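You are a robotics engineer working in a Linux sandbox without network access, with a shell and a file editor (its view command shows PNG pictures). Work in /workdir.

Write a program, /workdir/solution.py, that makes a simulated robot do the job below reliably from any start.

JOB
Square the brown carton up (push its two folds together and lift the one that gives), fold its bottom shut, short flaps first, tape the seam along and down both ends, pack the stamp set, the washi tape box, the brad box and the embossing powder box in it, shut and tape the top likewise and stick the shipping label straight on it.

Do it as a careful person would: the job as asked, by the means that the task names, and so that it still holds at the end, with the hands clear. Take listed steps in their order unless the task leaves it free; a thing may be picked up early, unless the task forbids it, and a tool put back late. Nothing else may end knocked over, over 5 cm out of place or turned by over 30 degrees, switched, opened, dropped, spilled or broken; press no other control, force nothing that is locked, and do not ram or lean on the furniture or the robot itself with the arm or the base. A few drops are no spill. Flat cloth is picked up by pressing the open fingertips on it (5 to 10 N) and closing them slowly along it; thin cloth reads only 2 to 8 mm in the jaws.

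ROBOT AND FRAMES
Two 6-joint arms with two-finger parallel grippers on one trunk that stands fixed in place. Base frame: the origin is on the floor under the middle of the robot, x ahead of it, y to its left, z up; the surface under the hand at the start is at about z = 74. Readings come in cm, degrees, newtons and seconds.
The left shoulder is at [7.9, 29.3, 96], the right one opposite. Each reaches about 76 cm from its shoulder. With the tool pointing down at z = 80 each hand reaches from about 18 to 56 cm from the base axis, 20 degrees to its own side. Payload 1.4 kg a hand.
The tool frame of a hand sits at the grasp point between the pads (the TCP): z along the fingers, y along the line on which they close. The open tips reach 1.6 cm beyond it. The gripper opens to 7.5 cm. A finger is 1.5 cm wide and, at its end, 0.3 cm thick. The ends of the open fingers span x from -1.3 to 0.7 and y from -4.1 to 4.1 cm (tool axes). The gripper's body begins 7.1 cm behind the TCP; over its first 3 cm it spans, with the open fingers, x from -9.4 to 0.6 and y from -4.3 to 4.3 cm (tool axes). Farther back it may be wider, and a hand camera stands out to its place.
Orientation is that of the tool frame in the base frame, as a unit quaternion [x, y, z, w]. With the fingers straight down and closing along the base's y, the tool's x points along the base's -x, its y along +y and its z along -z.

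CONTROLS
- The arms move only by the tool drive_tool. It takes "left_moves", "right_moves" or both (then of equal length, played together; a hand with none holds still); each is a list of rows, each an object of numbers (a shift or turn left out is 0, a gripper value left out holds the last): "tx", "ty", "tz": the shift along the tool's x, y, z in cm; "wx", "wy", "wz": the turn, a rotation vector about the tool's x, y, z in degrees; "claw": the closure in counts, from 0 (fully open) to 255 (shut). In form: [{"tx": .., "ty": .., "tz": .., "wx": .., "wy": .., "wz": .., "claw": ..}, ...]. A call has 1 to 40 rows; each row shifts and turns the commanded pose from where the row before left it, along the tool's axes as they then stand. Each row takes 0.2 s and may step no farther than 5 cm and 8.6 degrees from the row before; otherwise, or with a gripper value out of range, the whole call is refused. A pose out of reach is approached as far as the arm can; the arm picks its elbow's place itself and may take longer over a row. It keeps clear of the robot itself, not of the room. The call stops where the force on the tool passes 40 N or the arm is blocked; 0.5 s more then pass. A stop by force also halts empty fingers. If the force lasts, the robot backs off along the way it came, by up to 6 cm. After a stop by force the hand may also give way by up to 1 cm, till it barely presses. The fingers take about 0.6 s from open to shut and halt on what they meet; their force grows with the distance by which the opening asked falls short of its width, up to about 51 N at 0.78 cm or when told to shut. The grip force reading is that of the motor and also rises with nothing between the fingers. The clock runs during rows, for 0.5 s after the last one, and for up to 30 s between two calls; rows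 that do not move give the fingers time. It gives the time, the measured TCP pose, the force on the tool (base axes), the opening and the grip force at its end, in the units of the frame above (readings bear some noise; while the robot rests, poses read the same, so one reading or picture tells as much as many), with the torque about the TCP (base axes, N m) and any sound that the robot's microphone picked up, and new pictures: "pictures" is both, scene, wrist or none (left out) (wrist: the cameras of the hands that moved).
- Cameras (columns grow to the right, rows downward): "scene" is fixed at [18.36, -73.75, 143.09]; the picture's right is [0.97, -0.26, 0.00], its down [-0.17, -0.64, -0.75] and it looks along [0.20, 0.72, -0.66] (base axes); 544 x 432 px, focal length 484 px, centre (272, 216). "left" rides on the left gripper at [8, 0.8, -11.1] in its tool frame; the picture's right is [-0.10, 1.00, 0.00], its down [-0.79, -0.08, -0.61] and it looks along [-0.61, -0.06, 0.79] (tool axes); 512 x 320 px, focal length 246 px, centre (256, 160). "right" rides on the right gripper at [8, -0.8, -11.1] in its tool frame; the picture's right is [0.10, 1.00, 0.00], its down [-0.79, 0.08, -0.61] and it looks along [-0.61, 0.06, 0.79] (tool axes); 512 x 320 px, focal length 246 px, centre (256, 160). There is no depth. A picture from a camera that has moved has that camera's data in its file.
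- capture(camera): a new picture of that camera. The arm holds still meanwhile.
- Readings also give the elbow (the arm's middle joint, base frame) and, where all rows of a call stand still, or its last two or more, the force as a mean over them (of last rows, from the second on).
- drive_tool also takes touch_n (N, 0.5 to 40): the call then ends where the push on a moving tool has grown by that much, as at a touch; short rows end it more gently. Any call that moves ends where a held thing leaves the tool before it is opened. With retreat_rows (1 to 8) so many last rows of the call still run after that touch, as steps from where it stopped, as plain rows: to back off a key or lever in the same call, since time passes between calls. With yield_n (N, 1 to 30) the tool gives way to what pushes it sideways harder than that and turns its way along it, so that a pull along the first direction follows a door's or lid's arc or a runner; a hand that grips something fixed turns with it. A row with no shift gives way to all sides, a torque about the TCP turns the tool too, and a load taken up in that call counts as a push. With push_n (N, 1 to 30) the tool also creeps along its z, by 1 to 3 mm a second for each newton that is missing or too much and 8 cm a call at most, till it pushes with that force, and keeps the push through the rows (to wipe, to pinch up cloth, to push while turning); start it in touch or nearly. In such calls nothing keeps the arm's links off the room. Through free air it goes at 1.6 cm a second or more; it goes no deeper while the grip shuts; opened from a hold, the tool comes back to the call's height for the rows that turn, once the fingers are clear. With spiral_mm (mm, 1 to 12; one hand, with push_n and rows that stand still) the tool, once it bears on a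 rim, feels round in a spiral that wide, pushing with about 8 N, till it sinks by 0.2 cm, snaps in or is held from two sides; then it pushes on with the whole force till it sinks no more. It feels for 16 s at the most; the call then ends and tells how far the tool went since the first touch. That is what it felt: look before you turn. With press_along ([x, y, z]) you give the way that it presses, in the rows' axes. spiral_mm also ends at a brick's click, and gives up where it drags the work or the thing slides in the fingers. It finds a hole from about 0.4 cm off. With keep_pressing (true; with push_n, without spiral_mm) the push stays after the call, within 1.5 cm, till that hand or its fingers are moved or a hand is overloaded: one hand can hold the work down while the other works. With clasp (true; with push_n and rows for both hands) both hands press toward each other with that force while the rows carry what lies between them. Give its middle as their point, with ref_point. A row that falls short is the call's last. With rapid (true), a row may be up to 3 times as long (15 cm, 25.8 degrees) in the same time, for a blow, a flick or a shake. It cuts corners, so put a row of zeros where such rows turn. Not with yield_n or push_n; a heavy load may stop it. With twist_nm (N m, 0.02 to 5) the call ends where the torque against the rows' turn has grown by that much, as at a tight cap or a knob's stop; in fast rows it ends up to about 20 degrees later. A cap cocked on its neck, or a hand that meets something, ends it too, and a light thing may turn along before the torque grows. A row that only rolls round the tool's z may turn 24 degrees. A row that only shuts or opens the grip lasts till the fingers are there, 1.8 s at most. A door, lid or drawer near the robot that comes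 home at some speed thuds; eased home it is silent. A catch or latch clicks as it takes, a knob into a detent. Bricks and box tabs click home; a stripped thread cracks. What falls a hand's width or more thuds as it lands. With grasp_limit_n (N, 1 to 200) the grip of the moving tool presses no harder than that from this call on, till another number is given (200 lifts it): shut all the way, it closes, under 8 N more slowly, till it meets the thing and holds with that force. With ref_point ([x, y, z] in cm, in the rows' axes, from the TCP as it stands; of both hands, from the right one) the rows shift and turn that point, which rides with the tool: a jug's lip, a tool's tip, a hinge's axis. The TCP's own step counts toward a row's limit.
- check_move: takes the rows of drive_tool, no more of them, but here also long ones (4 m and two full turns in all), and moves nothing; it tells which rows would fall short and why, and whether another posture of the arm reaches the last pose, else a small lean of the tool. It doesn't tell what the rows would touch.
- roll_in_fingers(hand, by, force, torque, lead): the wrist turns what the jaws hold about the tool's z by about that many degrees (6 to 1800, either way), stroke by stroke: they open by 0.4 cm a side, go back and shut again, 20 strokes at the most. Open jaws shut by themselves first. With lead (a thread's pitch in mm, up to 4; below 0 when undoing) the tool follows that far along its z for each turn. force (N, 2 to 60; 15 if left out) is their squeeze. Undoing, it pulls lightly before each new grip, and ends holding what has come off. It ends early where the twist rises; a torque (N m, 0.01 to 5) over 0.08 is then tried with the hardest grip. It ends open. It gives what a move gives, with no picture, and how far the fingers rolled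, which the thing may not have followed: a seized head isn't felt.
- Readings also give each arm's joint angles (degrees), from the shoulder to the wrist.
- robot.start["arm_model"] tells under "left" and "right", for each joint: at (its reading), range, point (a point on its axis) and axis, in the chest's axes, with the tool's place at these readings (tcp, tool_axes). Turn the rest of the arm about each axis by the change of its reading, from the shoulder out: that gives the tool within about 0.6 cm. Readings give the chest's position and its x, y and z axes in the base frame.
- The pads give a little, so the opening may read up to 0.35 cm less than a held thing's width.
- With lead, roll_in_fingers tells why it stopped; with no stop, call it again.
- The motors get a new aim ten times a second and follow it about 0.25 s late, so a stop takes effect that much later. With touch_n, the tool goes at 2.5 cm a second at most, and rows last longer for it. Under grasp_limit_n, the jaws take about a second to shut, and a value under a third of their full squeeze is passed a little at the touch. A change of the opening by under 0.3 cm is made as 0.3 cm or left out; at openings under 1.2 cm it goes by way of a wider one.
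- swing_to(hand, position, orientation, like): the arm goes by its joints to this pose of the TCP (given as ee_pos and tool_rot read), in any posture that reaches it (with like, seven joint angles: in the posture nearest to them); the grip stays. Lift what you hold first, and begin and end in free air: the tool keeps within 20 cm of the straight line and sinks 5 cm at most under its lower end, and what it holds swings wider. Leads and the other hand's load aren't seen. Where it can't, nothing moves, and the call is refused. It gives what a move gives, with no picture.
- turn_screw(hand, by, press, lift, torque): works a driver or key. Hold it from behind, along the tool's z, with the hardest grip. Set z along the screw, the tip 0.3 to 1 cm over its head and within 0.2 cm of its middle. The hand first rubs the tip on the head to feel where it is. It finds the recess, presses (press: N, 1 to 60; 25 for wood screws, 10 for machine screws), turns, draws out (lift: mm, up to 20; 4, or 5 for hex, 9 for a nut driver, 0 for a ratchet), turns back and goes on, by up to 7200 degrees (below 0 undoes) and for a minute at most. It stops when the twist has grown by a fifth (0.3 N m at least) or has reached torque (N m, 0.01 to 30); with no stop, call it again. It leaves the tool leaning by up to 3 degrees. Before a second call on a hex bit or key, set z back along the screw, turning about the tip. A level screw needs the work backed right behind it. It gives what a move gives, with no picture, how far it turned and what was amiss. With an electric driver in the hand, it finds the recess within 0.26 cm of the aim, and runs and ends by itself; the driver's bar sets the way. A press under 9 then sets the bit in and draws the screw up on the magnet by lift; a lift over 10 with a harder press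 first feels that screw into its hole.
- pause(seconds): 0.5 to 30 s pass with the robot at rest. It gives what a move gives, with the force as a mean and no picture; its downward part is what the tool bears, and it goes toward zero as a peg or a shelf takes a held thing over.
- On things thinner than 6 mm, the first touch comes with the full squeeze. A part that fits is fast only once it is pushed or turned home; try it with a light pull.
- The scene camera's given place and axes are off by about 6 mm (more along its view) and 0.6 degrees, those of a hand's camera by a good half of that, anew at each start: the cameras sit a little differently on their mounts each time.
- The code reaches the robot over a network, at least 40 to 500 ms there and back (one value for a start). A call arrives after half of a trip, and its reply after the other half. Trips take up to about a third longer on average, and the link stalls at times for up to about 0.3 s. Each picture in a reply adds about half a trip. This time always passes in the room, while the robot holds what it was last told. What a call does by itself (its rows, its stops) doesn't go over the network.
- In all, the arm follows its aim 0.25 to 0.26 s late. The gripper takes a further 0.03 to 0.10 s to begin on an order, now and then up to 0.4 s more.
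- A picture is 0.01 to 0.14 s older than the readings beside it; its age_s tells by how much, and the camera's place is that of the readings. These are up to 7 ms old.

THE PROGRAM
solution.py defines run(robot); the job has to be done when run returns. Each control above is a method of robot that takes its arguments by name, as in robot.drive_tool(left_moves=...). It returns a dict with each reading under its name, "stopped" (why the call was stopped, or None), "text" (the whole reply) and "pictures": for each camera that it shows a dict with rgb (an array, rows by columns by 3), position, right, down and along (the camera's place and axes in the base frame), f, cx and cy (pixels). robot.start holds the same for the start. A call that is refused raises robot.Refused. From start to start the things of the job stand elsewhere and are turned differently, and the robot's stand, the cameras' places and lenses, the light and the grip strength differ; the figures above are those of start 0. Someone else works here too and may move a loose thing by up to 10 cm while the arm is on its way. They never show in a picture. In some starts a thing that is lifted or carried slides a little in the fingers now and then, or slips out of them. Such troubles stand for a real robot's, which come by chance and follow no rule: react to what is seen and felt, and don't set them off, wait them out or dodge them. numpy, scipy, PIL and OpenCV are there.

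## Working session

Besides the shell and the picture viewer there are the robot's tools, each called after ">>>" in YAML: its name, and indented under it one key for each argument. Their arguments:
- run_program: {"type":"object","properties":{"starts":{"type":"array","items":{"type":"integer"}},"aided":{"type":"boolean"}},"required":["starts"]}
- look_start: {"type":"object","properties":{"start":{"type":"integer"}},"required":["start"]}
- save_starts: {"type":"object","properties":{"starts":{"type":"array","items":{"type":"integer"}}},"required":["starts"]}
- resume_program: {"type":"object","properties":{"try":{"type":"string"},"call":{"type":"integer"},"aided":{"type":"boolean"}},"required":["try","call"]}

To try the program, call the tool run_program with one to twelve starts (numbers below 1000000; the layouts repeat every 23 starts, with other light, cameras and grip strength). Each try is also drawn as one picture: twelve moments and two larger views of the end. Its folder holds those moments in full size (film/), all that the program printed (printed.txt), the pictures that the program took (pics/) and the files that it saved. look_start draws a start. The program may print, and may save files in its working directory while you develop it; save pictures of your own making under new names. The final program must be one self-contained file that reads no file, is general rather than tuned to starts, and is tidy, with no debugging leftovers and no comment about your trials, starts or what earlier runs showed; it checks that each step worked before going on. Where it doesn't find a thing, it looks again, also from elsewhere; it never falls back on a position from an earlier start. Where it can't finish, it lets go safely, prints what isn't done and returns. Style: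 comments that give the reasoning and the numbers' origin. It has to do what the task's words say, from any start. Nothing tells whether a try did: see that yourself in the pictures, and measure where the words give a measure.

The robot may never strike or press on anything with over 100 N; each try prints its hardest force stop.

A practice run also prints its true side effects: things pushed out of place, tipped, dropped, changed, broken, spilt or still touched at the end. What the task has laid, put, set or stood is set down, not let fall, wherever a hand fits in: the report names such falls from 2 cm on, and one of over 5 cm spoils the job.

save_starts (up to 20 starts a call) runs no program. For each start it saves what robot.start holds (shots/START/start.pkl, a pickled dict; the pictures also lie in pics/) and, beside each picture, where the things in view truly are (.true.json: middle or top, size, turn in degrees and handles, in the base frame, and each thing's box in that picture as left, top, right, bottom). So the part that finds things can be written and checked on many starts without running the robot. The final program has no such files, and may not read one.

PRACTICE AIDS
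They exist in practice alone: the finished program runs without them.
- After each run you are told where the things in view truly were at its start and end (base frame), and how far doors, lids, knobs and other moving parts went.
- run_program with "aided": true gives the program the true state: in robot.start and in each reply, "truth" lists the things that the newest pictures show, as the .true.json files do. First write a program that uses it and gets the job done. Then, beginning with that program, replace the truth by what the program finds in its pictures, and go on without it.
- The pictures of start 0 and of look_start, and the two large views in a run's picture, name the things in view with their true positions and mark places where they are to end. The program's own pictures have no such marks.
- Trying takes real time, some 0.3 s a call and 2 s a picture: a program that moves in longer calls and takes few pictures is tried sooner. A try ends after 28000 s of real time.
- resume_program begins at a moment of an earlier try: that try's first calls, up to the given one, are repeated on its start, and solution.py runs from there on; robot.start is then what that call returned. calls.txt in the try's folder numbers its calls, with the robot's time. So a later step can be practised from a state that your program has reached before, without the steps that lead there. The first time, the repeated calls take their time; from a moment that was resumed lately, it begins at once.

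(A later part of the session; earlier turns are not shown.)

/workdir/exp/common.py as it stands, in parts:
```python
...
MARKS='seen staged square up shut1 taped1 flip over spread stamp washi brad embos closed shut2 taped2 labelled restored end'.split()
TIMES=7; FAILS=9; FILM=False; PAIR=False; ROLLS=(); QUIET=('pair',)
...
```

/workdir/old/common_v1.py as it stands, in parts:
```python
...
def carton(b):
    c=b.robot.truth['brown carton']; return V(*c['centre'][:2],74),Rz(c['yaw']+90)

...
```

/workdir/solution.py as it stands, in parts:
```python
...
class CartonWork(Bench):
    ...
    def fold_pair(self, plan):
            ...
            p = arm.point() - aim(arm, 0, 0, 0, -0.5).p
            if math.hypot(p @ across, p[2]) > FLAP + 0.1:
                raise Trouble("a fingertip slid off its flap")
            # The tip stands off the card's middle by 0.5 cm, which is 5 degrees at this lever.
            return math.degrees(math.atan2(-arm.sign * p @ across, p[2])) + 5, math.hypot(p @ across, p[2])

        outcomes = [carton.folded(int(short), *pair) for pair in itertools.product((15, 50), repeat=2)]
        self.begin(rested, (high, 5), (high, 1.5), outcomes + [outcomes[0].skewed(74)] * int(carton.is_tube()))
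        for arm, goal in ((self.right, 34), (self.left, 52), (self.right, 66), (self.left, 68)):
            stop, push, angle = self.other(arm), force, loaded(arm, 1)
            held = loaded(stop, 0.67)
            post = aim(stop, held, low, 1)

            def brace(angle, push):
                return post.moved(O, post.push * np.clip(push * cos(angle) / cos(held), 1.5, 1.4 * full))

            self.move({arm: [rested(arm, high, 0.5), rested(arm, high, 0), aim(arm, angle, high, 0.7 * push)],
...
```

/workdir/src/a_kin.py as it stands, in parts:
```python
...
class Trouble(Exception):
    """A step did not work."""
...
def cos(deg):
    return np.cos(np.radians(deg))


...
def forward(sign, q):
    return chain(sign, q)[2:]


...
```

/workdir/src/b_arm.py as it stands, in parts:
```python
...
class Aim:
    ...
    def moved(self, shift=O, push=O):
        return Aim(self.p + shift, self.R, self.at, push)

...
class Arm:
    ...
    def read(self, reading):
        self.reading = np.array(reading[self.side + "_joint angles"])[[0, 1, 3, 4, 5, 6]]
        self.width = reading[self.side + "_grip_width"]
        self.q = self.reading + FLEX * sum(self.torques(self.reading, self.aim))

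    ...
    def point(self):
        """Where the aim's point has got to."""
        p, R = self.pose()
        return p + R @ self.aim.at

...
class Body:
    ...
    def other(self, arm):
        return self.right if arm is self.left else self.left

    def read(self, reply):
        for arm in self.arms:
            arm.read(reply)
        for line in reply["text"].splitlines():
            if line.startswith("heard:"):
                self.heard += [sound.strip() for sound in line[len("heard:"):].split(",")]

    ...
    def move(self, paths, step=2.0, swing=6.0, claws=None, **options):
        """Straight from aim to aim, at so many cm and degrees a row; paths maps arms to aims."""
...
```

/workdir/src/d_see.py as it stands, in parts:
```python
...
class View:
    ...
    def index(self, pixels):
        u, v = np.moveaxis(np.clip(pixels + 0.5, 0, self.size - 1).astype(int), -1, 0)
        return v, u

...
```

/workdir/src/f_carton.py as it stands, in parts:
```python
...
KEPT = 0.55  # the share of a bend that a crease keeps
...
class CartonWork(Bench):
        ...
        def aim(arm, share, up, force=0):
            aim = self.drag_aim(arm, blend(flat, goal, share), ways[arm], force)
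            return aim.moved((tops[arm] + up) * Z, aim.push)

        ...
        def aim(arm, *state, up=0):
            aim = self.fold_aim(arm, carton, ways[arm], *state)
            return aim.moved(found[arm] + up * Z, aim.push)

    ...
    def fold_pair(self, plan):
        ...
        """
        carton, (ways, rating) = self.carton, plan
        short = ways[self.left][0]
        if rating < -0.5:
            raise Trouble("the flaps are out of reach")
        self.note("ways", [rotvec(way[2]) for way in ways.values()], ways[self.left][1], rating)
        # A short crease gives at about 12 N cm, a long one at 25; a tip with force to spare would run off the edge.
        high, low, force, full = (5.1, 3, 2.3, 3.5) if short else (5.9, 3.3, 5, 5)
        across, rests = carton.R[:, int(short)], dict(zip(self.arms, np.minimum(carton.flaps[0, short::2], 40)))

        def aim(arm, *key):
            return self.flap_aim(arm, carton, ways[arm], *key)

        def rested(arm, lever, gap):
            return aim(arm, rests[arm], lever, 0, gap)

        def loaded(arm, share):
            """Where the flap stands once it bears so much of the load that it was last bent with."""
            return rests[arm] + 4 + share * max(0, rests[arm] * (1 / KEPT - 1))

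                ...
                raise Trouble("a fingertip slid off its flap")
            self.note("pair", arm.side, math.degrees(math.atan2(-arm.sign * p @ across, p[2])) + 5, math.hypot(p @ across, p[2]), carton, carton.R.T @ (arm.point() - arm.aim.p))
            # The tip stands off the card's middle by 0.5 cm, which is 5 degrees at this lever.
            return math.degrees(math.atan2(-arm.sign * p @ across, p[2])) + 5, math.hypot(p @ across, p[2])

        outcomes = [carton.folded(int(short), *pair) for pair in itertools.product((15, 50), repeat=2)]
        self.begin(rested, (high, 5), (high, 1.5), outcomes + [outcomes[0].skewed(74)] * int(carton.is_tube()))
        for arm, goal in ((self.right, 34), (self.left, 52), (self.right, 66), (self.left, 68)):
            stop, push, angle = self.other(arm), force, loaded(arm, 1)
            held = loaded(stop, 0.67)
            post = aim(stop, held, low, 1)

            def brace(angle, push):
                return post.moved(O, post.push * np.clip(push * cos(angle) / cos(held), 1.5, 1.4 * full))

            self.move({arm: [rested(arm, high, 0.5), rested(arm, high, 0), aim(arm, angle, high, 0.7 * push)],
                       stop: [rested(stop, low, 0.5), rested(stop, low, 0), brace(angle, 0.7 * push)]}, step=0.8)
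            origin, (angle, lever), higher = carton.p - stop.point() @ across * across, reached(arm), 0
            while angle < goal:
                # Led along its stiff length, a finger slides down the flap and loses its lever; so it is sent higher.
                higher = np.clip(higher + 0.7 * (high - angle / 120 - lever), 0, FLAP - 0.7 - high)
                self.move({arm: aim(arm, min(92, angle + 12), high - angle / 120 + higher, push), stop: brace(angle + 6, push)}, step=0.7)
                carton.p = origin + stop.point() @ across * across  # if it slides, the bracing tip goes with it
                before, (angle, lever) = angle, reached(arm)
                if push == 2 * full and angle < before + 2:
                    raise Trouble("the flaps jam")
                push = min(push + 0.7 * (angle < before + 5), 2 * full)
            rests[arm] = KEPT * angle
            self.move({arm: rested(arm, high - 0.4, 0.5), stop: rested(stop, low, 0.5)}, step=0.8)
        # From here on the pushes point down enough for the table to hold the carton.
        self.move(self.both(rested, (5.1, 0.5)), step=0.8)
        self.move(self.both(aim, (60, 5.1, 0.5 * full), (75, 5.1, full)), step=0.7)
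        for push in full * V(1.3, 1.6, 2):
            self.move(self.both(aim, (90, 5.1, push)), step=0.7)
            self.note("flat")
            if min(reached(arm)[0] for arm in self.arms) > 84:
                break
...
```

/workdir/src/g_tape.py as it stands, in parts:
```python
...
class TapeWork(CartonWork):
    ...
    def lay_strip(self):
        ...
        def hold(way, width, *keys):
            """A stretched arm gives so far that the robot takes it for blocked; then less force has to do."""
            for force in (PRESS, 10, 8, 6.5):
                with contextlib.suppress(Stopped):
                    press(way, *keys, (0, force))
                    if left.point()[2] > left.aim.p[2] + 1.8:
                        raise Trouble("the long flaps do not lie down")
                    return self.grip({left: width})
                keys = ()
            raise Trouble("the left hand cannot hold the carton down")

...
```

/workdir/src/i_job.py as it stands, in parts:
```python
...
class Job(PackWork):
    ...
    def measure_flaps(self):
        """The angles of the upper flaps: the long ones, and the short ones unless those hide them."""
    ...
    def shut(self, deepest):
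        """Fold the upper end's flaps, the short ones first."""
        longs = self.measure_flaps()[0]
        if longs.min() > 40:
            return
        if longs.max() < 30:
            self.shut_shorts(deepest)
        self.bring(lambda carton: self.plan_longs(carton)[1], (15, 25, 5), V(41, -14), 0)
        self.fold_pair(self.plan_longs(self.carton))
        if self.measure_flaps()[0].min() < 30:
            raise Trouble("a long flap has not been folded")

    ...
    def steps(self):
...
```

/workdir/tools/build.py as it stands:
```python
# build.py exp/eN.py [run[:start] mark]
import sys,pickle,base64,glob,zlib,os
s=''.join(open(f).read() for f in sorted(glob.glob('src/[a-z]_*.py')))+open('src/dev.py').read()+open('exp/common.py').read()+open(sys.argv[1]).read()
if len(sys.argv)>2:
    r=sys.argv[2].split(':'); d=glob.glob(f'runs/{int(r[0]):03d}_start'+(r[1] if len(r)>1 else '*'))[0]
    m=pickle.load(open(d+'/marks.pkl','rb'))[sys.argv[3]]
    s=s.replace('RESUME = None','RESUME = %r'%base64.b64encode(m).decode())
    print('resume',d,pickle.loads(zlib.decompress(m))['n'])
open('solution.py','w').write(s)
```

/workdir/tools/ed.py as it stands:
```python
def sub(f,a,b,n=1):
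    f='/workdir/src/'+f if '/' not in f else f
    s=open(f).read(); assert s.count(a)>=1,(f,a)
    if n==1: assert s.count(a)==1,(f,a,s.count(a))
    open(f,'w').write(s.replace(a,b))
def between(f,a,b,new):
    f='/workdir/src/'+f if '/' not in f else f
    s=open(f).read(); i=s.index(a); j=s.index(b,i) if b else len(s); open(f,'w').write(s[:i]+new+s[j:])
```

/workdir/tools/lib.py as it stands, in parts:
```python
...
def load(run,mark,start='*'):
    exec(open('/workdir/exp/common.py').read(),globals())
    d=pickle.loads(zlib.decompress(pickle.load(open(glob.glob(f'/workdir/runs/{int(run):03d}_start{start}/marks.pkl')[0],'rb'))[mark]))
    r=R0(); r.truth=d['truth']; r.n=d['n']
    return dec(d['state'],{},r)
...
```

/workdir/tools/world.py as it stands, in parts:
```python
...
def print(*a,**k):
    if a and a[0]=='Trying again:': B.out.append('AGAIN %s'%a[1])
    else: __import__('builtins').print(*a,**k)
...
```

```bash
cd /workdir && python - <<'E'
exec(open('tools/ed.py').read())
f='src/f_carton.py'
sub(f,'''        across, rests = carton.R[:, int(short)], dict(zip(self.arms, np.minimum(carton.flaps[0, short::2], 40)))
''','''        across, rests = carton.R[:, int(short)], dict(zip(self.arms, np.minimum(carton.flaps[0, short::2], 40)))
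        # A long flap that has been down once is too limp to bear against; it is pressed flat, and friction holds the carton.
        limp = {arm: not short and rest > 45 for arm, rest in zip(self.arms, carton.flaps[0, ::2])}
''')
sub(f,'''            stop, push, angle = self.other(arm), force, loaded(arm, 1)
            held = loaded(stop, 0.67)
            post = aim(stop, held, low, 1)

            def brace(angle, push):
                return post.moved(O, post.push * np.clip(push * cos(angle) / cos(held), 1.5, 1.4 * full))

''','''            if limp[arm]:
                continue
            stop, push, angle = self.other(arm), force, loaded(arm, 1)
            held = 90 if limp[stop] else loaded(stop, 0.67)
            post = aim(stop, held, low, 1)

            def brace(angle, push):
                return post.moved(O, post.push * (11 if limp[stop] else np.clip(push * cos(angle) / cos(held), 1.5, 1.4 * full)))

            if limp[stop]:
                self.move({stop: [rested(stop, low, 0.5), rested(stop, low, 0), aim(stop, 70, low, 4), brace(angle, push)]}, step=0.8)
''')
sub(f,'''            self.move({arm: [rested(arm, high, 0.5), rested(arm, high, 0), aim(arm, angle, high, 0.7 * push)],
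                       stop: [rested(stop, low, 0.5), rested(stop, low, 0), brace(angle, 0.7 * push)]}, step=0.8)
''','''            onto = [stop.aim] * 2 if limp[stop] else [rested(stop, low, 0.5), rested(stop, low, 0)]
            self.move({arm: [rested(arm, high, 0.5), rested(arm, high, 0), aim(arm, angle, high, 0.7 * push)],
                       stop: onto + [brace(angle, 0.7 * push)]}, step=0.8)
''')
sub(f,'''            rests[arm] = KEPT * angle
''','''            rests[arm], limp[arm] = KEPT * angle, not short and angle > 80
''')
sub('src/i_job.py','''        if self.measure_flaps()[0].min() < 30:
            raise Trouble("a long flap has not been folded")''','''        if self.measure_flaps()[0].min() < 40:  # a folded one springs back to about 53 degrees
            raise Trouble("a long flap has not been folded")''')
sub('src/g_tape.py','''                    if left.point()[2] > left.aim.p[2] + 1.8:
                        raise''','''                    if not -3.3 < left.point()[2] - left.aim.p[2] < 1.8:  # lower, the fingers are down in the seam
                        raise''')
E
grep -n "def move" -A48 src/b_arm.py | head -90
cat > exp/v2.py <<'E'
FAILS=3; TIMES=3; QUIET=('confirm','reach','check','inside','seize'); PAIR=True
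def main(b):
    b.done=MARKS.index('shut1'); steps(b,'shut1')
E
python tools/build.py exp/v2.py 146:96 shut1
```

```text
60:    def moved(self, shift=O, push=O):
61-        return Aim(self.p + shift, self.R, self.at, push)
62-
63-    def toward(self, other, share):
64-        p = self.p + self.R @ (other.at - self.at)
65-        R = self.R @ turn(share * rotvec(self.R.T @ other.R))
66-        return Aim(p + share * (other.p - p), R, other.at, self.push + share * (other.push - self.push))
67-
68-
69-class Arm:
70-    """One arm: its calibration, its readings, and the command that it holds."""
71-
72-    def __init__(self, side, reading):
73-        self.side, self.sign = side, 1 if side == "left" else -1
74-        self.error = np.zeros(18)  # joint zeros, base turn and shift, camera turn and shift
75-        self.tints = []  # the table's colour as its camera shows it
76-        self.load = None  # (weight, centre of mass in tool axes) of what it carries
77-        self.cargo = NOTHING  # the same thing as balls in tool axes
78-        self.release = None  # the opening that frees a thing in the jaws which is still on the table
79-        self.aim, self.adrift = Aim(O, DOWN), False
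80-        self.read(reading)
81-        self.rest()
82-
83-    def read(self, reading):
84-        self.reading = np.array(reading[self.side + "_joint angles"])[[0, 1, 3, 4, 5, 6]]
85-        self.width = reading[self.side + "_grip_width"]
86-        self.q = self.reading + FLEX * sum(self.torques(self.reading, self.aim))
87-
88-    def rest(self):
89-        """After a stop the robot takes the hand's place as its command, and a loaded hand then sinks below that."""
90-        self.aim = Aim(*self.pose(), at=O)
91-        self.sent, self.lead = self.command(self.q, self.aim), np.zeros(6)
92-
93-    def torques(self, q, aim):
94-        """The joint torques from the arm's own weight, and from the load and the aim's push."""
95-        points, axes, p, R = chain(self.sign, q + self.error[:6])
96-
97-        def torque(place, force):
98-            return np.cross(axes, (place - points) / 100) @ force
99-
100-        links = torque((points[2] + 2.5 * points[3]) / 3.5, -14 * Z) * (np.arange(6) < 3)
101-        outside = torque(p + R @ aim.at, -aim.push)
102-        if self.load:
103-            outside += torque(p + R @ self.load[1], -self.load[0] * Z)
104-        return links + torque(p + R @ V(-3.5, 0, -12), -8 * Z), outside
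105-
106-    def command(self, q, aim):
107-        """The motors bear the arm's own weight, but yield to anything more."""
108-        own, outside = self.torques(q, aim)
--
246:    def move(self, paths, step=2.0, swing=6.0, claws=None, **options):
247-        """Straight from aim to aim, at so many cm and degrees a row; paths maps arms to aims."""
248-        paths = {arm: p if isinstance(p, list) else [p] for arm, p in paths.items()}
249-        commands = {arm: [] for arm in paths}
250-        for k in range(len(next(iter(paths.values())))):
251-            n = 1
252-            for arm, path in paths.items():
253-                a, b = arm.aim.toward(path[k], 0), path[k]
254-                n = max(n, norm(b.p - a.p) / step, norm(rotvec(a.R.T @ b.R)) / swing, norm(b.push - a.push) / 1.5)
255-            n = math.ceil(n)
256-            for arm, path in paths.items():
257-                aims = [arm.aim.toward(path[k], (i + 1) / n) for i in range(n)]
258-                commands[arm] += [arm.command(arm.joints(a)[0], a) for a in aims]
259-                arm.aim = path[k]
260-        self.send(commands, claws, **options)
261-
262-    def room(self, qs, boxes, widths=None):
263-        """The least gap between the arms in qs, at those readings, and the boxes, the stand and each other.
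264-
265-        The robot guards itself by its readings, while real contact goes by the true places: both count.
266-        """
267-        shapes = [{arm: arm.balls(qs.get(arm), (widths or {}).get(arm), true) for arm in self.arms}
268-                  for true in (True, False)]
269-        return min(*(separation(*both.values()) for both in shapes),
270-                   *(clearance(shapes[0][arm], boxes) for arm in qs),
271-                   *(clearance(both[arm], STAND) for both in shapes for arm in qs))
272-
273-    def way(self, start, goal, boxes, widths, slope):
274-        """Joint waypoints for the arms in goal, round the boxes: a road map, checked as it is used.
275-
276-        It keeps 2.5 cm clear. Where the start or the goal has less, the gap has to widen from there by the slope.
277-        """
278-        arms, rng = list(goal), np.random.default_rng(0)
279-        levers = np.tile(V(45, 45, 40, 28, 22, 16), len(arms)) * np.pi / 180  # cm a degree, at the most
280-
281-        def split(q):
282-            return dict(zip(arms, q.reshape(-1, 6)))
283-
284-        def room(q):
285-            return self.room(split(q), boxes, widths)
resume runs/146_start96 291
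```

>>> resume_program:
  try: "146_start96"
  call: 291
  aided: true

```text
start 96: the program ran to its end; ended at 616 s after 31 calls; force stops 0; side effects: tape gun was pushed out of place; picture: runs/148_start96/film.png
truly, at the start (base frame, cm): brown carton middle [47.5, -17.9, 74.2], turned -93.0 degrees; stamp set middle [49.8, 0.1, 75.5], turned 96.0 degrees; brown carton inside top [43.3, -17.7, 81.3], turned -93.0 degrees; washi tape box middle [46.1, 9.4, 75.9], turned -21.0 degrees; brad box middle [59.7, -3.0, 75.2], turned -45.0 degrees; embossing powder box middle [56.8, 10.4, 75.7], turned 0.0 degrees; shipping label middle [71.3, 7.1, 81.5], turned -84.0 degrees; brown carton left bottom flap middle [39.7, -14.5, 74.8], turned to 0.0 degrees (shut 90.0, open 0.0); brown carton front bottom flap middle [39.2, -17.5, 74.2], turned to 0.0 degrees (shut 90.0, open 0.0); brown carton left wall middle [47.7, -14.9, 74.8], turned to 2.0 degrees (shut 90.0, open 0.0); brown carton back bottom flap middle [38.5, -31.5, 75.1], turned to 0.0 degrees (shut 90.0, open 0.0); brown carton back wall middle [46.9, -31.9, 75.1], turned to 178.0 degrees (shut 90.0, open 0.0); brown carton left top flap middle [55.7, -15.3, 74.8], turned to 0.0 degrees (shut 90.0, open 0.0); brown carton front top flap middle [55.9, -18.3, 74.2], turned to 0.0 degrees (shut 90.0, open 0.0); brown carton back top flap middle [55.2, -32.3, 75.1], turned to 0.0 degrees (shut 90.0, open 0.0)
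truly, at the end (base frame, cm): brown carton middle [45.6, -16.9, 85.9], turned -70.0 degrees; stamp set middle [49.9, 0.4, 75.5], turned 98.0 degrees; brown carton inside top [52.3, -14.5, 90.1], turned -70.0 degrees; washi tape box middle [46.1, 9.4, 75.9], turned -21.0 degrees; brad box middle [59.7, -3.0, 75.2], turned -45.0 degrees; embossing powder box middle [56.8, 10.4, 75.7], turned 0.0 degrees; shipping label middle [71.3, 7.1, 81.5], turned -84.0 degrees; brown carton front bottom flap middle [48.2, -15.9, 92.9], turned to 52.9 degrees (shut 90.0, open 0.0); brown carton left bottom flap middle [50.0, -8.5, 90.0], turned to 95.4 degrees (shut 90.0, open 0.0); brown carton back bottom flap middle [56.6, -13.5, 92.8], turned to 53.4 degrees (shut 90.0, open 0.0); brown carton left wall middle [49.0, -5.1, 85.9], turned to 87.7 degrees (shut 90.0, open 0.0); brown carton right bottom flap middle [54.8, -20.9, 89.9], turned to 96.2 degrees (shut 90.0, open 0.0); brown carton right wall middle [55.9, -24.3, 85.9], turned to 87.7 degrees (shut 90.0, open 0.0); brown carton back wall middle [59.2, -12.5, 85.9], turned to 92.3 degrees (shut 90.0, open 0.0); brown carton left top flap middle [49.0, -5.2, 77.9], turned to 0.2 degrees (shut 90.0, open 0.0); brown carton front top flap middle [45.5, -16.9, 77.5], turned to -0.2 degrees (shut 90.0, open 0.0)
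truly, parts that move: brown carton left bottom flap turns from 90 (shut) to 0 (open) degrees: 0 at the start, 0 to 157.4 on the way, 95.4 at the end; brown carton front bottom flap turns from 90 (shut) to 0 (open) degrees: 0 at the start, -1.6 to 90.5 on the way, 52.9 at the end; brown carton left wall turns from 90 (shut) to 0 (open) degrees: 2 at the start, 2 to 90.4 on the way, 87.7 at the end; brown carton back bottom flap turns from 90 (shut) to 0 (open) degrees: 0 at the start, -1.5 to 90.6 on the way, 53.4 at the end; brown carton back wall turns from 90 (shut) to 0 (open) degrees: 178 at the start, 89.6 to 178 on the way, 92.3 at the end; brown carton left top flap turns from 90 (shut) to 0 (open) degrees: 0 at the start, 0 to 0.2 on the way, 0.2 at the end; brown carton front top flap turns from 90 (shut) to 0 (open) degrees: 0 at the start, -5 to 1.7 on the way, -0.2 at the end; brown carton back top flap turns from 90 (shut) to 0 (open) degrees: 0 at the start, 0 to 15.6 on the way, 2.5 at the end
```

```bash
cd /workdir && cut -c1-170 runs/148_start96/log.txt | tail -30; grep -n "bring\|ways" runs/146_start96/log.txt | cut -c1-100
```

```text
#291 flaps [54.0 96.0 30.0 96.0] true(52.4,-14.8,85.9,21.9) s87 b:95/96/28/53 t:0/-0/-1/2
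#291 ways ([-62.0 0.0 0.0] [19.6 -41.8 80.4]) 5.5 2.3 
#301 pair right 57.5 5.3 C(52.2,-15.0,21.2 s90) [-0.6 0.0 -0.3] true(52.4,-14.8,85.9,21.5) s88 b:95/96/54/90 t:0/-0/-1/2
#305 pair right 58.6 5.2 C(52.2,-15.0,21.2 s90) [-0.8 0.2 -0.2] true(52.3,-14.8,85.9,20.4) s89 b:95/96/54/91 t:0/-0/-1/2
#307 pair right 67.7 5.2 C(52.2,-15.0,21.2 s90) [-0.4 0.2 0.1] true(52.3,-14.8,85.9,20.4) s89 b:95/96/64/91 t:0/-0/-1/2
#311 flat true(52.5,-14.7,85.9,19.8) s88 b:95/96/90/91 t:0/-0/-1/2
#312 pair left 91.0 4.8 C(52.2,-15.0,21.2 s90) [0.3 0.1 -0.2] true(52.5,-14.7,85.9,19.8) s88 b:95/96/90/91 t:0/-0/-1/2
#313 pair right 92.7 4.9 C(52.2,-15.0,21.2 s90) [-0.2 0.3 -0.3] true(52.5,-14.7,85.9,19.8) s88 b:95/96/90/91 t:0/-0/-1/2
#314 pair left 91.0 4.8 C(52.2,-15.0,21.2 s90) [0.3 0.1 -0.2] true(52.5,-14.7,85.9,19.8) s88 b:95/96/90/91 t:0/-0/-1/2
#315 pair right 92.7 4.9 C(52.2,-15.0,21.2 s90) [-0.2 0.3 -0.3] true(52.5,-14.7,85.9,19.8) s88 b:95/96/90/91 t:0/-0/-1/2
#322 watch C(52.4,-15.1,19.5 s90) 0.46 [54.0 96.0 54.0 96.0] true(52.5,-14.7,85.9,19.8) s88 b:95/96/53/53 t:0/-0/-0/2
#322 flaps [54.0 96.0 54.0 96.0] true(52.5,-14.7,85.9,19.8) s88 b:95/96/53/53 t:0/-0/-0/2
   real 38 s cpu 16 MARK shut1 322 t 616.0
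23:#123 bring -38.8 C(46.0,-18.0,15.0 s87) 1.6 
29:#139 ways ([-39.9 -9.6 -3.5] [12.0 -10.0 1.0]) -3.1 1.5 
40:#214 ways ([-62.0 0.0 0.0] [19.6 -41.8 80.4]) 0 3.1 
47:#262 ways ([-62.0 0.0 0.0] [19.6 -41.8 80.4]) 3 3.5 
52:#291 bring -0.11 None -inf 
84:    self.bring(lambda carton: self.plan_taping(carton)[1], (35, 28, 42, 20), V(43, -18))
86:  File "solution.py", line 1769, in bring
```

```bash
cd /workdir && cat > exp/v3.py <<'E'
FAILS=3; TIMES=3; QUIET=('confirm','reach','check','inside','seize'); PAIR=True
def main(b):
    b.done=MARKS.index('shut1'); steps(b,'shut1')
E
python tools/build.py exp/v3.py 147:96 shorts && sed -i 's/((self.right, 34), (self.left, 52), (self.right, 66), (self.left, 68))/((self.right, 34), (self.left, 82), (self.right, 66), (self.left, 68))/' solution.py && grep -c "self.left, 82" solution.py
```

```text
resume runs/147_start96 209
1
```

>>> resume_program:
  try: "147_start96"
  call: 209
  aided: true

```text
start 96: the program ran to its end; ended at 577 s after 103 calls; force stops 0; side effects: tape gun was pushed out of place; picture: runs/149_start96/film.png
truly, at the start (base frame, cm): brown carton middle [47.5, -17.9, 74.2], turned -93.0 degrees; stamp set middle [49.8, 0.1, 75.5], turned 96.0 degrees; brown carton inside top [43.3, -17.7, 81.3], turned -93.0 degrees; washi tape box middle [46.1, 9.4, 75.9], turned -21.0 degrees; brad box middle [59.7, -3.0, 75.2], turned -45.0 degrees; embossing powder box middle [56.8, 10.4, 75.7], turned 0.0 degrees; shipping label middle [71.3, 7.1, 81.5], turned -84.0 degrees; brown carton left bottom flap middle [39.7, -14.5, 74.8], turned to 0.0 degrees (shut 90.0, open 0.0); brown carton front bottom flap middle [39.2, -17.5, 74.2], turned to 0.0 degrees (shut 90.0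, open 0.0); brown carton left wall middle [47.7, -14.9, 74.8], turned to 2.0 degrees (shut 90.0, open 0.0); brown carton back bottom flap middle [38.5, -31.5, 75.1], turned to 0.0 degrees (shut 90.0, open 0.0); brown carton back wall middle [46.9, -31.9, 75.1], turned to 178.0 degrees (shut 90.0, open 0.0); brown carton left top flap middle [55.7, -15.3, 74.8], turned to 0.0 degrees (shut 90.0, open 0.0); brown carton front top flap middle [55.9, -18.3, 74.2], turned to 0.0 degrees (shut 90.0, open 0.0); brown carton back top flap middle [55.2, -32.3, 75.1], turned to 0.0 degrees (shut 90.0, open 0.0)
truly, at the end (base frame, cm): brown carton middle [44.9, -21.4, 85.9], turned -52.0 degrees; stamp set middle [50.3, 0.5, 75.5], turned 101.0 degrees; brown carton inside top [50.6, -17.1, 90.1], turned -52.0 degrees; washi tape box middle [46.1, 9.4, 75.9], turned -21.0 degrees; brad box middle [59.7, -3.0, 75.2], turned -45.0 degrees; embossing powder box middle [56.8, 10.4, 75.7], turned 0.0 degrees; shipping label middle [71.3, 7.1, 81.5], turned -84.0 degrees; brown carton front bottom flap middle [47.2, -19.7, 92.9], turned to 52.9 degrees (shut 90.0, open 0.0); brown carton left bottom flap middle [46.6, -12.2, 90.0], turned to 95.9 degrees (shut 90.0, open 0.0); brown carton left wall middle [44.6, -9.2, 85.9], turned to 87.2 degrees (shut 90.0, open 0.0); brown carton right bottom flap middle [55.0, -22.5, 89.8], turned to 97.9 degrees (shut 90.0, open 0.0); brown carton back bottom flap middle [54.4, -14.9, 92.9], turned to 53.2 degrees (shut 90.0, open 0.0); brown carton right wall middle [57.0, -25.4, 85.9], turned to 87.2 degrees (shut 90.0, open 0.0); brown carton front top flap middle [44.9, -21.4, 77.5], turned to 0.4 degrees (shut 90.0, open 0.0); brown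 carton back wall middle [56.7, -13.2, 85.9], turned to 92.8 degrees (shut 90.0, open 0.0); brown carton left top flap middle [44.6, -9.2, 77.9], turned to 0.0 degrees (shut 90.0, open 0.0)
truly, parts that move: brown carton left bottom flap turns from 90 (shut) to 0 (open) degrees: 0 at the start, 0 to 158.3 on the way, 95.9 at the end; brown carton front bottom flap turns from 90 (shut) to 0 (open) degrees: 0 at the start, -2.1 to 90.5 on the way, 52.9 at the end; brown carton left wall turns from 90 (shut) to 0 (open) degrees: 2 at the start, 2 to 90.6 on the way, 87.2 at the end; brown carton back bottom flap turns from 90 (shut) to 0 (open) degrees: 0 at the start, -3.7 to 90.8 on the way, 53.2 at the end; brown carton back wall turns from 90 (shut) to 0 (open) degrees: 178 at the start, 89.4 to 178 on the way, 92.8 at the end; brown carton left top flap turns from 90 (shut) to 0 (open) degrees: 0 at the start, 0 to 0 on the way, 0 at the end; brown carton front top flap turns from 90 (shut) to 0 (open) degrees: 0 at the start, -1.2 to 1.3 on the way, 0.4 at the end; brown carton back top flap turns from 90 (shut) to 0 (open) degrees: 0 at the start, -1 to 7.3 on the way, 1.6 at the end
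recover in shut1 # 262
```

```bash
cd /workdir && cut -c1-170 runs/149_start96/log.txt | tail -32;  python tools/build.py exp/v3.py 147:96 shorts && sed -i 's/((self.right, 34), (self.left, 52), (self.right, 66), (self.left, 68))/((self.right, 34), (self.left, 25), (self.right, 82), (self.left, 68))/' solution.py && grep -c "self.right, 82" solution.py
```

```text
#232 pair right 6.5 5.7 C(45.0,-16.5,21.2 s90) [0.2 0.1 -0.2] true(44.8,-16.0,85.9,22.3) s89 b:96/99/7/2 t:0/-0/1/0
#234 pair right 17.1 5.7 C(45.0,-16.5,21.2 s90) [-0.2 0.0 -0.3] true(44.8,-16.0,85.9,22.5) s89 b:96/99/17/4 t:0/-0/1/0
#236 pair right 24.2 5.6 C(44.9,-16.5,21.2 s90) [-0.6 0.1 -0.1] true(44.8,-16.0,85.9,22.5) s89 b:96/99/24/4 t:0/-0/1/0
#238 pair right 31.8 5.6 C(44.9,-16.5,21.2 s90) [-0.6 0.1 -0.1] true(44.8,-16.0,85.9,22.5) s89 b:96/99/30/4 t:0/-0/1/0
#240 pair right 39.5 5.5 C(45.0,-16.5,21.2 s90) [-0.5 0.1 -0.0] true(44.8,-16.0,85.9,22.5) s89 b:96/99/38/4 t:0/-0/1/0
#243 pair left 4.0 4.9 C(45.0,-16.5,21.2 s90) [-0.3 0.0 -1.0] true(45.2,-15.8,85.9,23.1) s89 b:96/99/26/8 t:0/-0/-0/1
#245 pair left 11.2 5.2 C(45.1,-16.5,21.2 s90) [0.8 0.3 -1.1] true(45.0,-15.6,85.9,23.1) s91 b:96/99/30/13 t:0/-0/1/1
#247 pair left 12.4 5.2 C(45.1,-16.5,21.2 s90) [1.4 0.3 -0.9] true(45.0,-15.6,85.9,23.1) s91 b:96/99/30/13 t:0/-0/1/1
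#249 pair left 14.9 5.2 C(45.1,-16.4,21.2 s90) [1.3 0.2 -0.8] true(45.0,-15.6,85.9,23.1) s91 b:96/99/30/15 t:0/-0/1/1
#251 pair left 21.7 5.2 C(45.1,-16.5,21.2 s90) [0.9 0.2 -0.9] true(45.0,-15.7,85.9,23.2) s90 b:96/99/31/22 t:0/-0/1/1
#253 pair left 26.3 5.1 C(45.1,-16.5,21.2 s90) [1.2 0.2 -0.7] true(45.0,-15.7,85.9,23.2) s90 b:96/99/31/28 t:0/-0/1/1
#255 pair left 42.3 5.0 C(45.1,-16.5,21.2 s90) [0.4 0.1 -1.2] true(45.0,-15.7,85.9,23.2) s90 b:96/99/31/45 t:0/-0/1/1
#257 pair left 69.0 5.2 C(45.1,-16.4,21.2 s90) [0.0 0.2 -1.7] true(45.0,-15.7,85.9,22.9) s90 b:96/99/31/73 t:0/-0/1/1
#259 pair left 90.2 5.7 C(45.1,-16.4,21.2 s90) [-0.0 0.5 -0.9] true(45.3,-15.5,85.9,23.1) s90 b:96/99/24/91 t:0/-0/1/4
   >>#262 ['stopped in row 8 (left hand): the arm was blocked (hand on something outside); the commanded pose is now the measured one']
Trying again: stopped in row 8 (left hand): the arm was blocked (hand on something outside); the commanded pose is now the measured one
#276 watch C(49.2,-16.2,36.4 s90) 0.41 [50.0 99.0 15.0 99.0] true(49.2,-15.8,85.9,36.8) s87 b:96/98/16/51 t:0/-0/-1/2
#276 flaps [51.0 99.0 18.0 99.0] true(49.2,-15.8,85.9,36.8) s87 b:96/98/16/51 t:0/-0/-1/2
#276 ways ([-52.0 -15.7 -50.0] [17.4 -32.9 68.3]) 3 1.6 
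#287 pair right 36.8 6.4 C(49.2,-16.2,36.4 s90) [0.2 -0.4 0.4] true(48.2,-17.2,86.0,46.2) s87 b:96/98/40/51 t:0/-0/1/0
#291 pair right 40.2 6.4 C(49.2,-16.2,36.4 s90) [0.2 -0.7 0.5] true(49.0,-17.2,86.3,43.0) s87 b:96/98/36/51 t:0/-0/1/-0
#293 pair right 47.8 5.7 C(49.3,-16.1,36.4 s90) [-0.1 -0.6 0.4] true(49.0,-17.2,86.2,43.0) s87 b:96/98/47/51 t:0/-0/1/4
#295 pair right 57.2 5.0 C(49.3,-16.1,36.4 s90) [-0.6 -0.7 -0.2] true(49.0,-17.4,86.0,43.5) s87 b:96/98/58/51 t:0/-0/1/7
#297 pair right 69.5 5.4 C(49.3,-16.1,36.4 s90) [-0.3 -1.4 -0.2] true(49.2,-17.6,86.0,43.6) s87 b:96/98/65/51 t:0/-0/1/7
#301 flat true(50.0,-16.6,85.9,35.9) s87 b:96/98/90/91 t:0/-0/0/2
#302 pair left 90.0 5.1 C(49.3,-16.1,36.4 s90) [-0.0 0.3 -0.1] true(50.0,-16.6,85.9,35.9) s87 b:96/98/90/91 t:0/-0/0/2
#303 pair right 92.0 5.0 C(49.3,-16.1,36.4 s90) [-0.2 0.0 -0.2] true(50.0,-16.6,85.9,35.9) s87 b:96/98/90/91 t:0/-0/0/2
#304 pair left 90.0 5.1 C(49.3,-16.1,36.4 s90) [-0.0 0.3 -0.1] true(50.0,-16.6,85.9,35.9) s87 b:96/98/90/91 t:0/-0/0/2
#305 pair right 92.0 5.0 C(49.3,-16.1,36.4 s90) [-0.2 0.0 -0.2] true(50.0,-16.6,85.9,35.9) s87 b:96/98/90/91 t:0/-0/0/2
#312 watch C(50.8,-17.7,37.7 s90) 0.37 [54.0 99.0 54.0 99.0] true(50.8,-17.3,85.9,37.4) s87 b:96/98/53/53 t:0/-0/0/2
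#312 flaps [51.0 99.0 54.0 99.0] true(50.8,-17.3,85.9,37.4) s87 b:96/98/53/53 t:0/-0/0/2
   real 127 s cpu 41 MARK shut1 312 t 576.4
resume runs/147_start96 209
1
```

>>> resume_program:
  try: "147_start96"
  call: 209
  aided: true

```text
start 96: the program ran to its end; ended at 526 s after 90 calls; force stops 0; side effects: tape gun was pushed out of place; picture: runs/150_start96/film.png
truly, at the start (base frame, cm): brown carton middle [47.5, -17.9, 74.2], turned -93.0 degrees; stamp set middle [49.8, 0.1, 75.5], turned 96.0 degrees; brown carton inside top [43.3, -17.7, 81.3], turned -93.0 degrees; washi tape box middle [46.1, 9.4, 75.9], turned -21.0 degrees; brad box middle [59.7, -3.0, 75.2], turned -45.0 degrees; embossing powder box middle [56.8, 10.4, 75.7], turned 0.0 degrees; shipping label middle [71.3, 7.1, 81.5], turned -84.0 degrees; brown carton left bottom flap middle [39.7, -14.5, 74.8], turned to 0.0 degrees (shut 90.0, open 0.0); brown carton front bottom flap middle [39.2, -17.5, 74.2], turned to 0.0 degrees (shut 90.0, open 0.0); brown carton left wall middle [47.7, -14.9, 74.8], turned to 2.0 degrees (shut 90.0, open 0.0); brown carton back bottom flap middle [38.5, -31.5, 75.1], turned to 0.0 degrees (shut 90.0, open 0.0); brown carton back wall middle [46.9, -31.9, 75.1], turned to 178.0 degrees (shut 90.0, open 0.0); brown carton left top flap middle [55.7, -15.3, 74.8], turned to 0.0 degrees (shut 90.0, open 0.0); brown carton front top flap middle [55.9, -18.3, 74.2], turned to 0.0 degrees (shut 90.0, open 0.0); brown carton back top flap middle [55.2, -32.3, 75.1], turned to 0.0 degrees (shut 90.0, open 0.0)
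truly, at the end (base frame, cm): brown carton middle [36.5, -19.2, 85.8], turned -67.0 degrees; stamp set middle [49.8, 0.1, 75.5], turned 96.0 degrees; brown carton inside top [43.1, -16.4, 90.1], turned -67.0 degrees; washi tape box middle [46.1, 9.4, 75.9], turned -21.0 degrees; brad box middle [59.7, -3.0, 75.2], turned -45.0 degrees; embossing powder box middle [56.8, 10.4, 75.7], turned 0.0 degrees; shipping label middle [71.3, 7.1, 81.5], turned -84.0 degrees; brown carton front bottom flap middle [39.1, -18.1, 92.8], turned to 53.3 degrees (shut 90.0, open 0.0); brown carton left bottom flap middle [40.4, -10.6, 89.9], turned to 96.1 degrees (shut 90.0, open 0.0); brown carton back bottom flap middle [47.3, -15.2, 92.9], turned to 53.0 degrees (shut 90.0, open 0.0); brown carton right bottom flap middle [46.0, -22.7, 89.8], turned to 98.0 degrees (shut 90.0, open 0.0); brown carton left wall middle [39.2, -7.3, 85.9], turned to 87.2 degrees (shut 90.0, open 0.0); brown carton right wall middle [47.3, -26.0, 85.9], turned to 87.2 degrees (shut 90.0, open 0.0); brown carton back wall middle [50.0, -14.1, 85.9], turned to 92.8 degrees (shut 90.0, open 0.0); brown carton front top flap middle [37.0, -19.0, 77.5], turned to 8.3 degrees (shut 90.0, open 0.0); brown carton left top flap middle [39.2, -7.3, 77.9], turned to -0.0 degrees (shut 90.0, open 0.0)
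truly, parts that move: brown carton left bottom flap turns from 90 (shut) to 0 (open) degrees: 0 at the start, 0 to 157.3 on the way, 96.1 at the end; brown carton front bottom flap turns from 90 (shut) to 0 (open) degrees: 0 at the start, -1.4 to 90.5 on the way, 53.3 at the end; brown carton left wall turns from 90 (shut) to 0 (open) degrees: 2 at the start, 2 to 89.6 on the way, 87.2 at the end; brown carton back bottom flap turns from 90 (shut) to 0 (open) degrees: 0 at the start, -1.4 to 90.6 on the way, 53 at the end; brown carton back wall turns from 90 (shut) to 0 (open) degrees: 178 at the start, 90.4 to 178 on the way, 92.8 at the end; brown carton left top flap turns from 90 (shut) to 0 (open) degrees: 0 at the start, 0 to 0 on the way, -0 at the end; brown carton front top flap turns from 90 (shut) to 0 (open) degrees: 0 at the start, 0 to 19.2 on the way, 8.3 at the end; brown carton back top flap turns from 90 (shut) to 0 (open) degrees: 0 at the start, -3.4 to 1.5 on the way, -0.9 at the end
```

```bash
cd /workdir && cut -c1-170 runs/150_start96/log.txt | tail -36
```

```text
#223 watch C(45.0,-16.7,20.6 s90) 0.33 [-3.0 88.0 0.0 88.0] true(45.0,-16.0,85.9,21.3) s90 b:96/98/-1/-1 t:-0/-0/1/1
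#223 flaps [-3.0 102.0 0.0 99.0] true(45.0,-16.0,85.9,21.3) s90 b:96/98/-1/-1 t:-0/-0/1/1
#223 ways ([-62.0 0.0 0.0] [19.6 -41.8 80.4]) 0 3.1 
#232 pair right 7.4 5.8 C(45.0,-16.7,20.6 s90) [0.3 0.1 -0.2] true(44.6,-16.2,85.9,22.2) s89 b:96/98/8/2 t:-0/-0/1/0
#234 pair right 18.2 5.6 C(44.9,-16.7,20.6 s90) [-0.2 0.1 -0.2] true(44.7,-16.2,85.9,22.5) s90 b:96/98/18/4 t:-0/-0/1/1
#236 pair right 26.5 5.6 C(44.9,-16.8,20.6 s90) [-0.5 0.1 -0.1] true(44.7,-16.2,85.9,22.5) s90 b:96/98/26/4 t:-0/-0/1/1
#238 pair right 34.7 5.5 C(45.0,-16.7,20.6 s90) [-0.4 0.1 -0.1] true(44.7,-16.2,85.9,22.5) s90 b:96/98/34/4 t:-0/-0/1/1
#241 pair left 2.8 5.1 C(45.0,-16.7,20.6 s90) [-0.2 0.1 -0.8] true(45.2,-15.9,85.9,23.5) s88 b:96/98/22/7 t:-0/-0/-0/2
#243 pair left 11.4 5.2 C(45.0,-16.7,20.6 s90) [0.6 0.4 -1.1] true(45.0,-15.8,85.9,23.4) s90 b:96/98/24/13 t:-0/-0/0/1
#245 pair left 12.4 5.2 C(45.0,-16.7,20.6 s90) [1.4 0.2 -0.8] true(45.0,-15.8,85.9,23.5) s89 b:96/98/25/14 t:-0/-0/0/1
#247 pair left 13.7 5.3 C(45.0,-16.7,20.6 s90) [1.3 0.2 -0.7] true(45.0,-15.8,85.9,23.4) s89 b:96/98/25/16 t:-0/-0/1/1
#249 pair left 20.5 5.3 C(45.0,-16.7,20.6 s90) [0.8 0.1 -0.8] true(45.0,-15.8,85.9,23.4) s89 b:96/98/25/23 t:-0/-0/1/1
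#251 pair left 29.9 5.1 C(45.0,-16.7,20.6 s90) [0.8 0.1 -0.9] true(45.0,-15.8,85.9,23.4) s89 b:96/98/26/33 t:-0/-0/1/1
#254 pair right 35.3 5.5 C(45.0,-16.7,20.6 s90) [-0.5 0.1 -0.2] true(44.9,-16.2,85.9,21.9) s87 b:96/98/33/20 t:-0/-0/1/1
#256 pair right 44.3 5.4 C(44.9,-16.7,20.6 s90) [-0.5 0.2 -0.0] true(44.9,-16.2,85.9,21.9) s87 b:96/98/42/20 t:-0/-0/1/1
#258 pair right 54.2 5.4 C(45.0,-16.7,20.6 s90) [-0.3 0.1 -0.0] true(44.9,-16.2,85.9,21.9) s87 b:96/98/52/20 t:-0/-0/1/1
#260 pair right 65.1 5.2 C(45.1,-16.7,20.6 s90) [-0.3 0.2 -0.1] true(44.9,-16.2,85.9,22.2) s87 b:96/98/63/20 t:-0/-0/1/1
#262 pair right 78.0 5.2 C(45.1,-16.7,20.6 s90) [-0.3 0.1 -0.2] true(44.9,-16.2,85.9,22.2) s87 b:96/98/76/18 t:-0/-0/2/1
#264 pair right 92.2 5.2 C(45.1,-16.7,20.6 s90) [-0.3 0.2 -0.3] true(44.8,-16.2,85.9,21.9) s87 b:96/98/90/16 t:-0/-0/2/0
#268 pair left 31.4 5.5 C(45.1,-16.7,20.6 s90) [0.4 0.1 -0.2] true(44.5,-16.4,85.9,22.2) s87 b:96/98/90/25 t:-0/-0/4/1
#270 pair left 37.3 5.0 C(44.9,-16.7,20.6 s90) [0.7 0.0 -0.3] true(44.1,-16.4,85.9,22.2) s87 b:96/98/90/30 t:-0/-0/7/-3
#272 pair left 37.4 5.0 C(44.5,-16.9,20.6 s90) [1.2 0.1 -0.2] true(43.8,-16.6,85.8,22.5) s87 b:96/98/90/30 t:-0/-0/10/-3
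#274 pair left 38.5 4.9 C(44.1,-17.1,20.6 s90) [1.1 0.1 -0.2] true(43.3,-16.7,85.8,23.1) s87 b:96/98/90/31 t:-0/-0/13/-3
#276 pair left 38.8 4.7 C(43.3,-17.3,20.6 s90) [1.0 0.3 -0.3] true(42.6,-16.9,85.7,23.7) s87 b:96/98/90/31 t:-0/-0/19/-3
#278 pair left 42.5 4.8 C(43.3,-17.4,20.6 s90) [1.4 0.2 -0.4] true(42.6,-16.9,85.7,23.7) s87 b:96/98/90/34 t:-0/-0/19/-3
#280 pair left 52.0 4.9 C(43.3,-17.4,20.6 s90) [1.1 0.2 -0.6] true(42.5,-16.9,85.7,23.9) s87 b:96/98/90/46 t:-0/-0/19/-3
#282 pair left 62.3 4.8 C(43.2,-17.4,20.6 s90) [1.1 0.2 -0.5] true(42.5,-16.9,85.7,24.0) s87 b:96/98/90/59 t:-0/-0/19/-3
#284 pair left 75.8 4.8 C(43.3,-17.4,20.6 s90) [1.1 0.2 -0.5] true(42.5,-16.9,85.7,24.0) s87 b:96/98/90/74 t:-0/-0/19/-3
#288 flat true(43.2,-16.6,85.9,23.4) s88 b:96/98/90/91 t:-0/-0/9/-1
#289 pair left 89.8 5.0 C(43.3,-17.4,20.6 s90) [0.1 0.1 -0.0] true(43.2,-16.6,85.9,23.4) s88 b:96/98/90/91 t:-0/-0/9/-1
#290 pair right 92.3 5.1 C(43.3,-17.4,20.6 s90) [-0.0 -0.1 -0.3] true(43.2,-16.6,85.9,23.4) s88 b:96/98/90/91 t:-0/-0/9/-1
#291 pair left 89.8 5.0 C(43.3,-17.4,20.6 s90) [0.1 0.1 -0.0] true(43.2,-16.6,85.9,23.4) s88 b:96/98/90/91 t:-0/-0/9/-1
#292 pair right 92.3 5.1 C(43.3,-17.4,20.6 s90) [-0.0 -0.1 -0.3] true(43.2,-16.6,85.9,23.4) s88 b:96/98/90/91 t:-0/-0/9/-1
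#299 watch C(43.1,-16.9,22.8 s90) 0.33 [54.0 102.0 54.0 99.0] true(43.2,-16.6,85.9,23.4) s87 b:96/98/53/53 t:-0/-0/8/-1
#299 flaps [51.0 102.0 51.0 99.0] true(43.2,-16.6,85.9,23.4) s87 b:96/98/53/53 t:-0/-0/8/-1
   real 95 s cpu 28 MARK shut1 299 t 526.0
```

```bash
cd /workdir && python3 - <<'E'
import pickle,numpy as np
exec(open('/workdir/tools/lib.py').read())
np.set_printoptions(precision=1,suppress=True,linewidth=200)
L=pickle.load(open('/workdir/runs/149_start96/lags.pkl','rb'))
for r in L:
    if 252<=r['n']<=266 or 283<=r['n']<=300:
        print(r['n'],r['where'][-12:],*[ '%s p%s lag%s push%s'%('LR'[k],forward(1-2*k,a['q'])[0],a['lag'],a['push']) for k,a in enumerate(r['arms'])])
E
ls runs/149_start96/pics | tr '\n' ' ' | cut -c1-900; ls runs/149_start96/film
```

```text
252 ut.fold_pair L p[ 48.6 -13.2  97.2] lag[-5.  -1.1 -3. ] push[-4.6 -1.8 -4.2] R p[ 39.6 -18.7  95.1] lag[ 3.1 -0.1 -0.1] push[ 4.7  1.8 -4.9]
254 ut.fold_pair L p[ 47.5 -13.7  96.4] lag[-4.6 -0.5 -3.5] push[-4.7 -1.8 -5. ] R p[ 39.6 -18.7  95.1] lag[ 3.1 -0.1 -0.1] push[ 4.7  1.8 -4.9]
256 ut.fold_pair L p[ 46.1 -14.1  94.6] lag[-3.6  0.3 -3.9] push[-3.4 -1.3 -6.1] R p[ 39.6 -18.7  95.2] lag[ 2.4 -0.1 -0.1] push[ 4.   1.6 -4.2]
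258 ut.fold_pair L p[ 45.2 -14.2  92.7] lag[-2.1  1.4 -6.3] push[-0.9 -0.3 -7. ] R p[ 39.5 -18.8  95.2] lag[1.  0.2 0.4] push[ 1.6  0.6 -1.6]
260 ut.fold_pair L p[ 47.6 -14.2  97.4] lag[0.1 0.2 0.9] push[0. 0. 0.] R p[ 38.1 -19.   95.7] lag[-0.  -0.3  0.3] push[0. 0. 0.]
261 ut.fold_pair L p[ 47.5 -13.5  92.3] lag[ -3.    3.3 -10.3] push[ -0.  -0. -11.] R p[ 38.2 -19.1  95.7] lag[-0.1 -0.2  0.3] push[0. 0. 0.]
262 ut.fold_pair L p[ 48.3 -13.8  94.1] lag[ -3.8   3.6 -12. ] push[ -0.  -0. -11.] R p[ 40.6 -18.   97.1] lag[ 2.5 -0.1 -0.5] push[ 2.1  0.8 -2.7]
263 over.recover L p[ 48.3 -13.8  94.1] lag[ 0.1 -0.3  1.2] push[0. 0. 0.] R p[ 40.6 -18.   97.1] lag[-0.2  0.   0.1] push[0. 0. 0.]
264 ver.back_off L p[ 51.8 -13.3  94.3] lag[ 0.7 -0.3  1.4] push[0. 0. 0.] R p[ 40.9 -18.   97.1] lag[-0.4 -0.   0. ] push[0. 0. 0.]
265 ver.back_off L p[ 54.9 -12.5  93.2] lag[ 0.9 -0.6  2.7] push[0. 0. 0.] R p[ 40.9 -18.   97.1] lag[-0.4 -0.   0. ] push[0. 0. 0.]
266 ver.back_off L p[52.7 -8.3 95.3] lag[ 0.6 -0.1  3.8] push[0. 0. 0.] R p[ 40.9 -18.   97.1] lag[-0.5 -0.   0. ] push[0. 0. 0.]
283 begin.settle L p[ 50.5 -10.1  99.4] lag[-0.1 -0.2  1.3] push[0. 0. 0.] R p[ 41.3 -18.1  98.8] lag[ 0.3  0.2 -0.1] push[0. 0. 0.]
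284 begin.settle L p[ 50.4 -10.2  99.6] lag[ 0.1 -0.3 -0.4] push[0. 0. 0.] R p[ 41.3 -18.1  98.8] lag[ 0.3  0.2 -0.1] push[0. 0. 0.]
285 ut.fold_pair L p[46.9 -6.4 84.9] lag[-1.   0.  -1.6] push[ -0.  -0. -11.] R p[ 41.1 -18.1  98.9] lag[ 0.6  0.3 -0.1] push[0. 0. 0.]
286 ut.fold_pair L p[47.1 -6.2 84.6] lag[-1.2 -0.3 -1.4] push[ -0.  -0. -11.] R p[ 44.5 -16.4  98. ] lag[ 1.1  1.  -0.8] push[ 2.1  1.5 -2.4]
288 ut.fold_pair L p[51.7 -9.3 95.8] lag[-0.1 -0.3  1.6] push[0. 0. 0.] R p[ 41.8 -17.6  97.7] lag[0.1 0.  0.5] push[0. 0. 0.]
289 ut.fold_pair L p[47.7 -6.3 85. ] lag[-1.9 -0.1 -1.7] push[ -0.  -0. -11.] R p[ 41.4 -17.7  97.7] lag[0.5 0.1 0.5] push[0. 0. 0.]
290 ut.fold_pair L p[47.7 -6.  84.8] lag[-1.9 -0.4 -1.5] push[ -0.  -0. -11.] R p[ 44.9 -16.4  97.8] lag[ 0.9  1.1 -1. ] push[ 1.9  1.4 -2.6]
292 ut.fold_pair L p[47.8 -5.9 84.8] lag[-2.  -0.5 -1.5] push[ -0.  -0. -11.] R p[ 45.2 -16.1  96.7] lag[ 1.   0.9 -1.7] push[ 2.2  1.6 -4.2]
294 ut.fold_pair L p[47.8 -5.9 84.7] lag[-1.9 -0.5 -1.4] push[ -0.  -0. -11.] R p[ 45.3 -16.2  95.5] lag[ 1.1  1.  -1.3] push[ 1.8  1.3 -4.5]
296 ut.fold_pair L p[47.7 -5.8 84.7] lag[-1.8 -0.6 -1.4] push[ -0.  -0. -11.] R p[ 46.3 -16.2  94.8] lag[ 0.3  1.2 -1.3] push[ 1.2  0.9 -4.8]
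298 ut.fold_pair L p[51.7 -8.9 95.4] lag[-0.  -0.7  2. ] push[0. 0. 0.] R p[ 43.1 -16.8  97.1] lag[0.2 0.2 0.6] push[0. 0. 0.]
299 ut.fold_pair L p[ 50.4 -10.1  97. ] lag[-0.  -0.3  1.6] push[0. 0. 0.] R p[ 43.4 -16.7  97. ] lag[0.  0.1 0.4] push[0. 0. 0.]
300 ut.fold_pair L p[ 47.9 -11.2  93.3] lag[-1.5  0.7 -3.5] push[-0.9 -0.7 -4.9] R p[ 45.1 -15.4  94.5] lag[ 0.4 -0.1 -2.3] push[ 0.9  0.7 -4.9]
244_scene.json 244_scene.png 246_scene.json 246_scene.png 247_left.json 247_left.png 248_right.json 248_right.png 256_left.json 256_left.png 258_right.json 258_right.png 259_scene.json 259_scene.png 262_scene.json 262_scene.png 263_left.json 263_left.png 264_right.json 264_right.png 268_scene.json 268_scene.png 270_scene.json 270_scene.png 272_scene.json 272_scene.png 274_scene.json 274_scene.png 276_scene.json 276_scene.png 279_scene.json 279_scene.png 281_scene.json 281_scene.png 283_scene.json 283_scene.png 285_scene.json 285_scene.png 287_scene.json 287_scene.png 289_scene.json 289_scene.png 291_scene.json 291_scene.png 293_scene.json 293_scene.png 295_scene.json 295_scene.png 310_left.json 310_left.png 312_right.json 312_right.png 313_scene.json 313_scene.png 315_scene.json 315_scene.png 316_left.json 316_left.png 317_right.json 317_right.png 324_scene.json 324_scene.png 328_scene.j
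00_239s.png
01_308s.png
02_388s.png
03_440s.png
04_465s.png
05_471s.png
06_475s.png
07_478s.png
08_532s.png
09_551s.png
10_559s.png
11_577s.png
```

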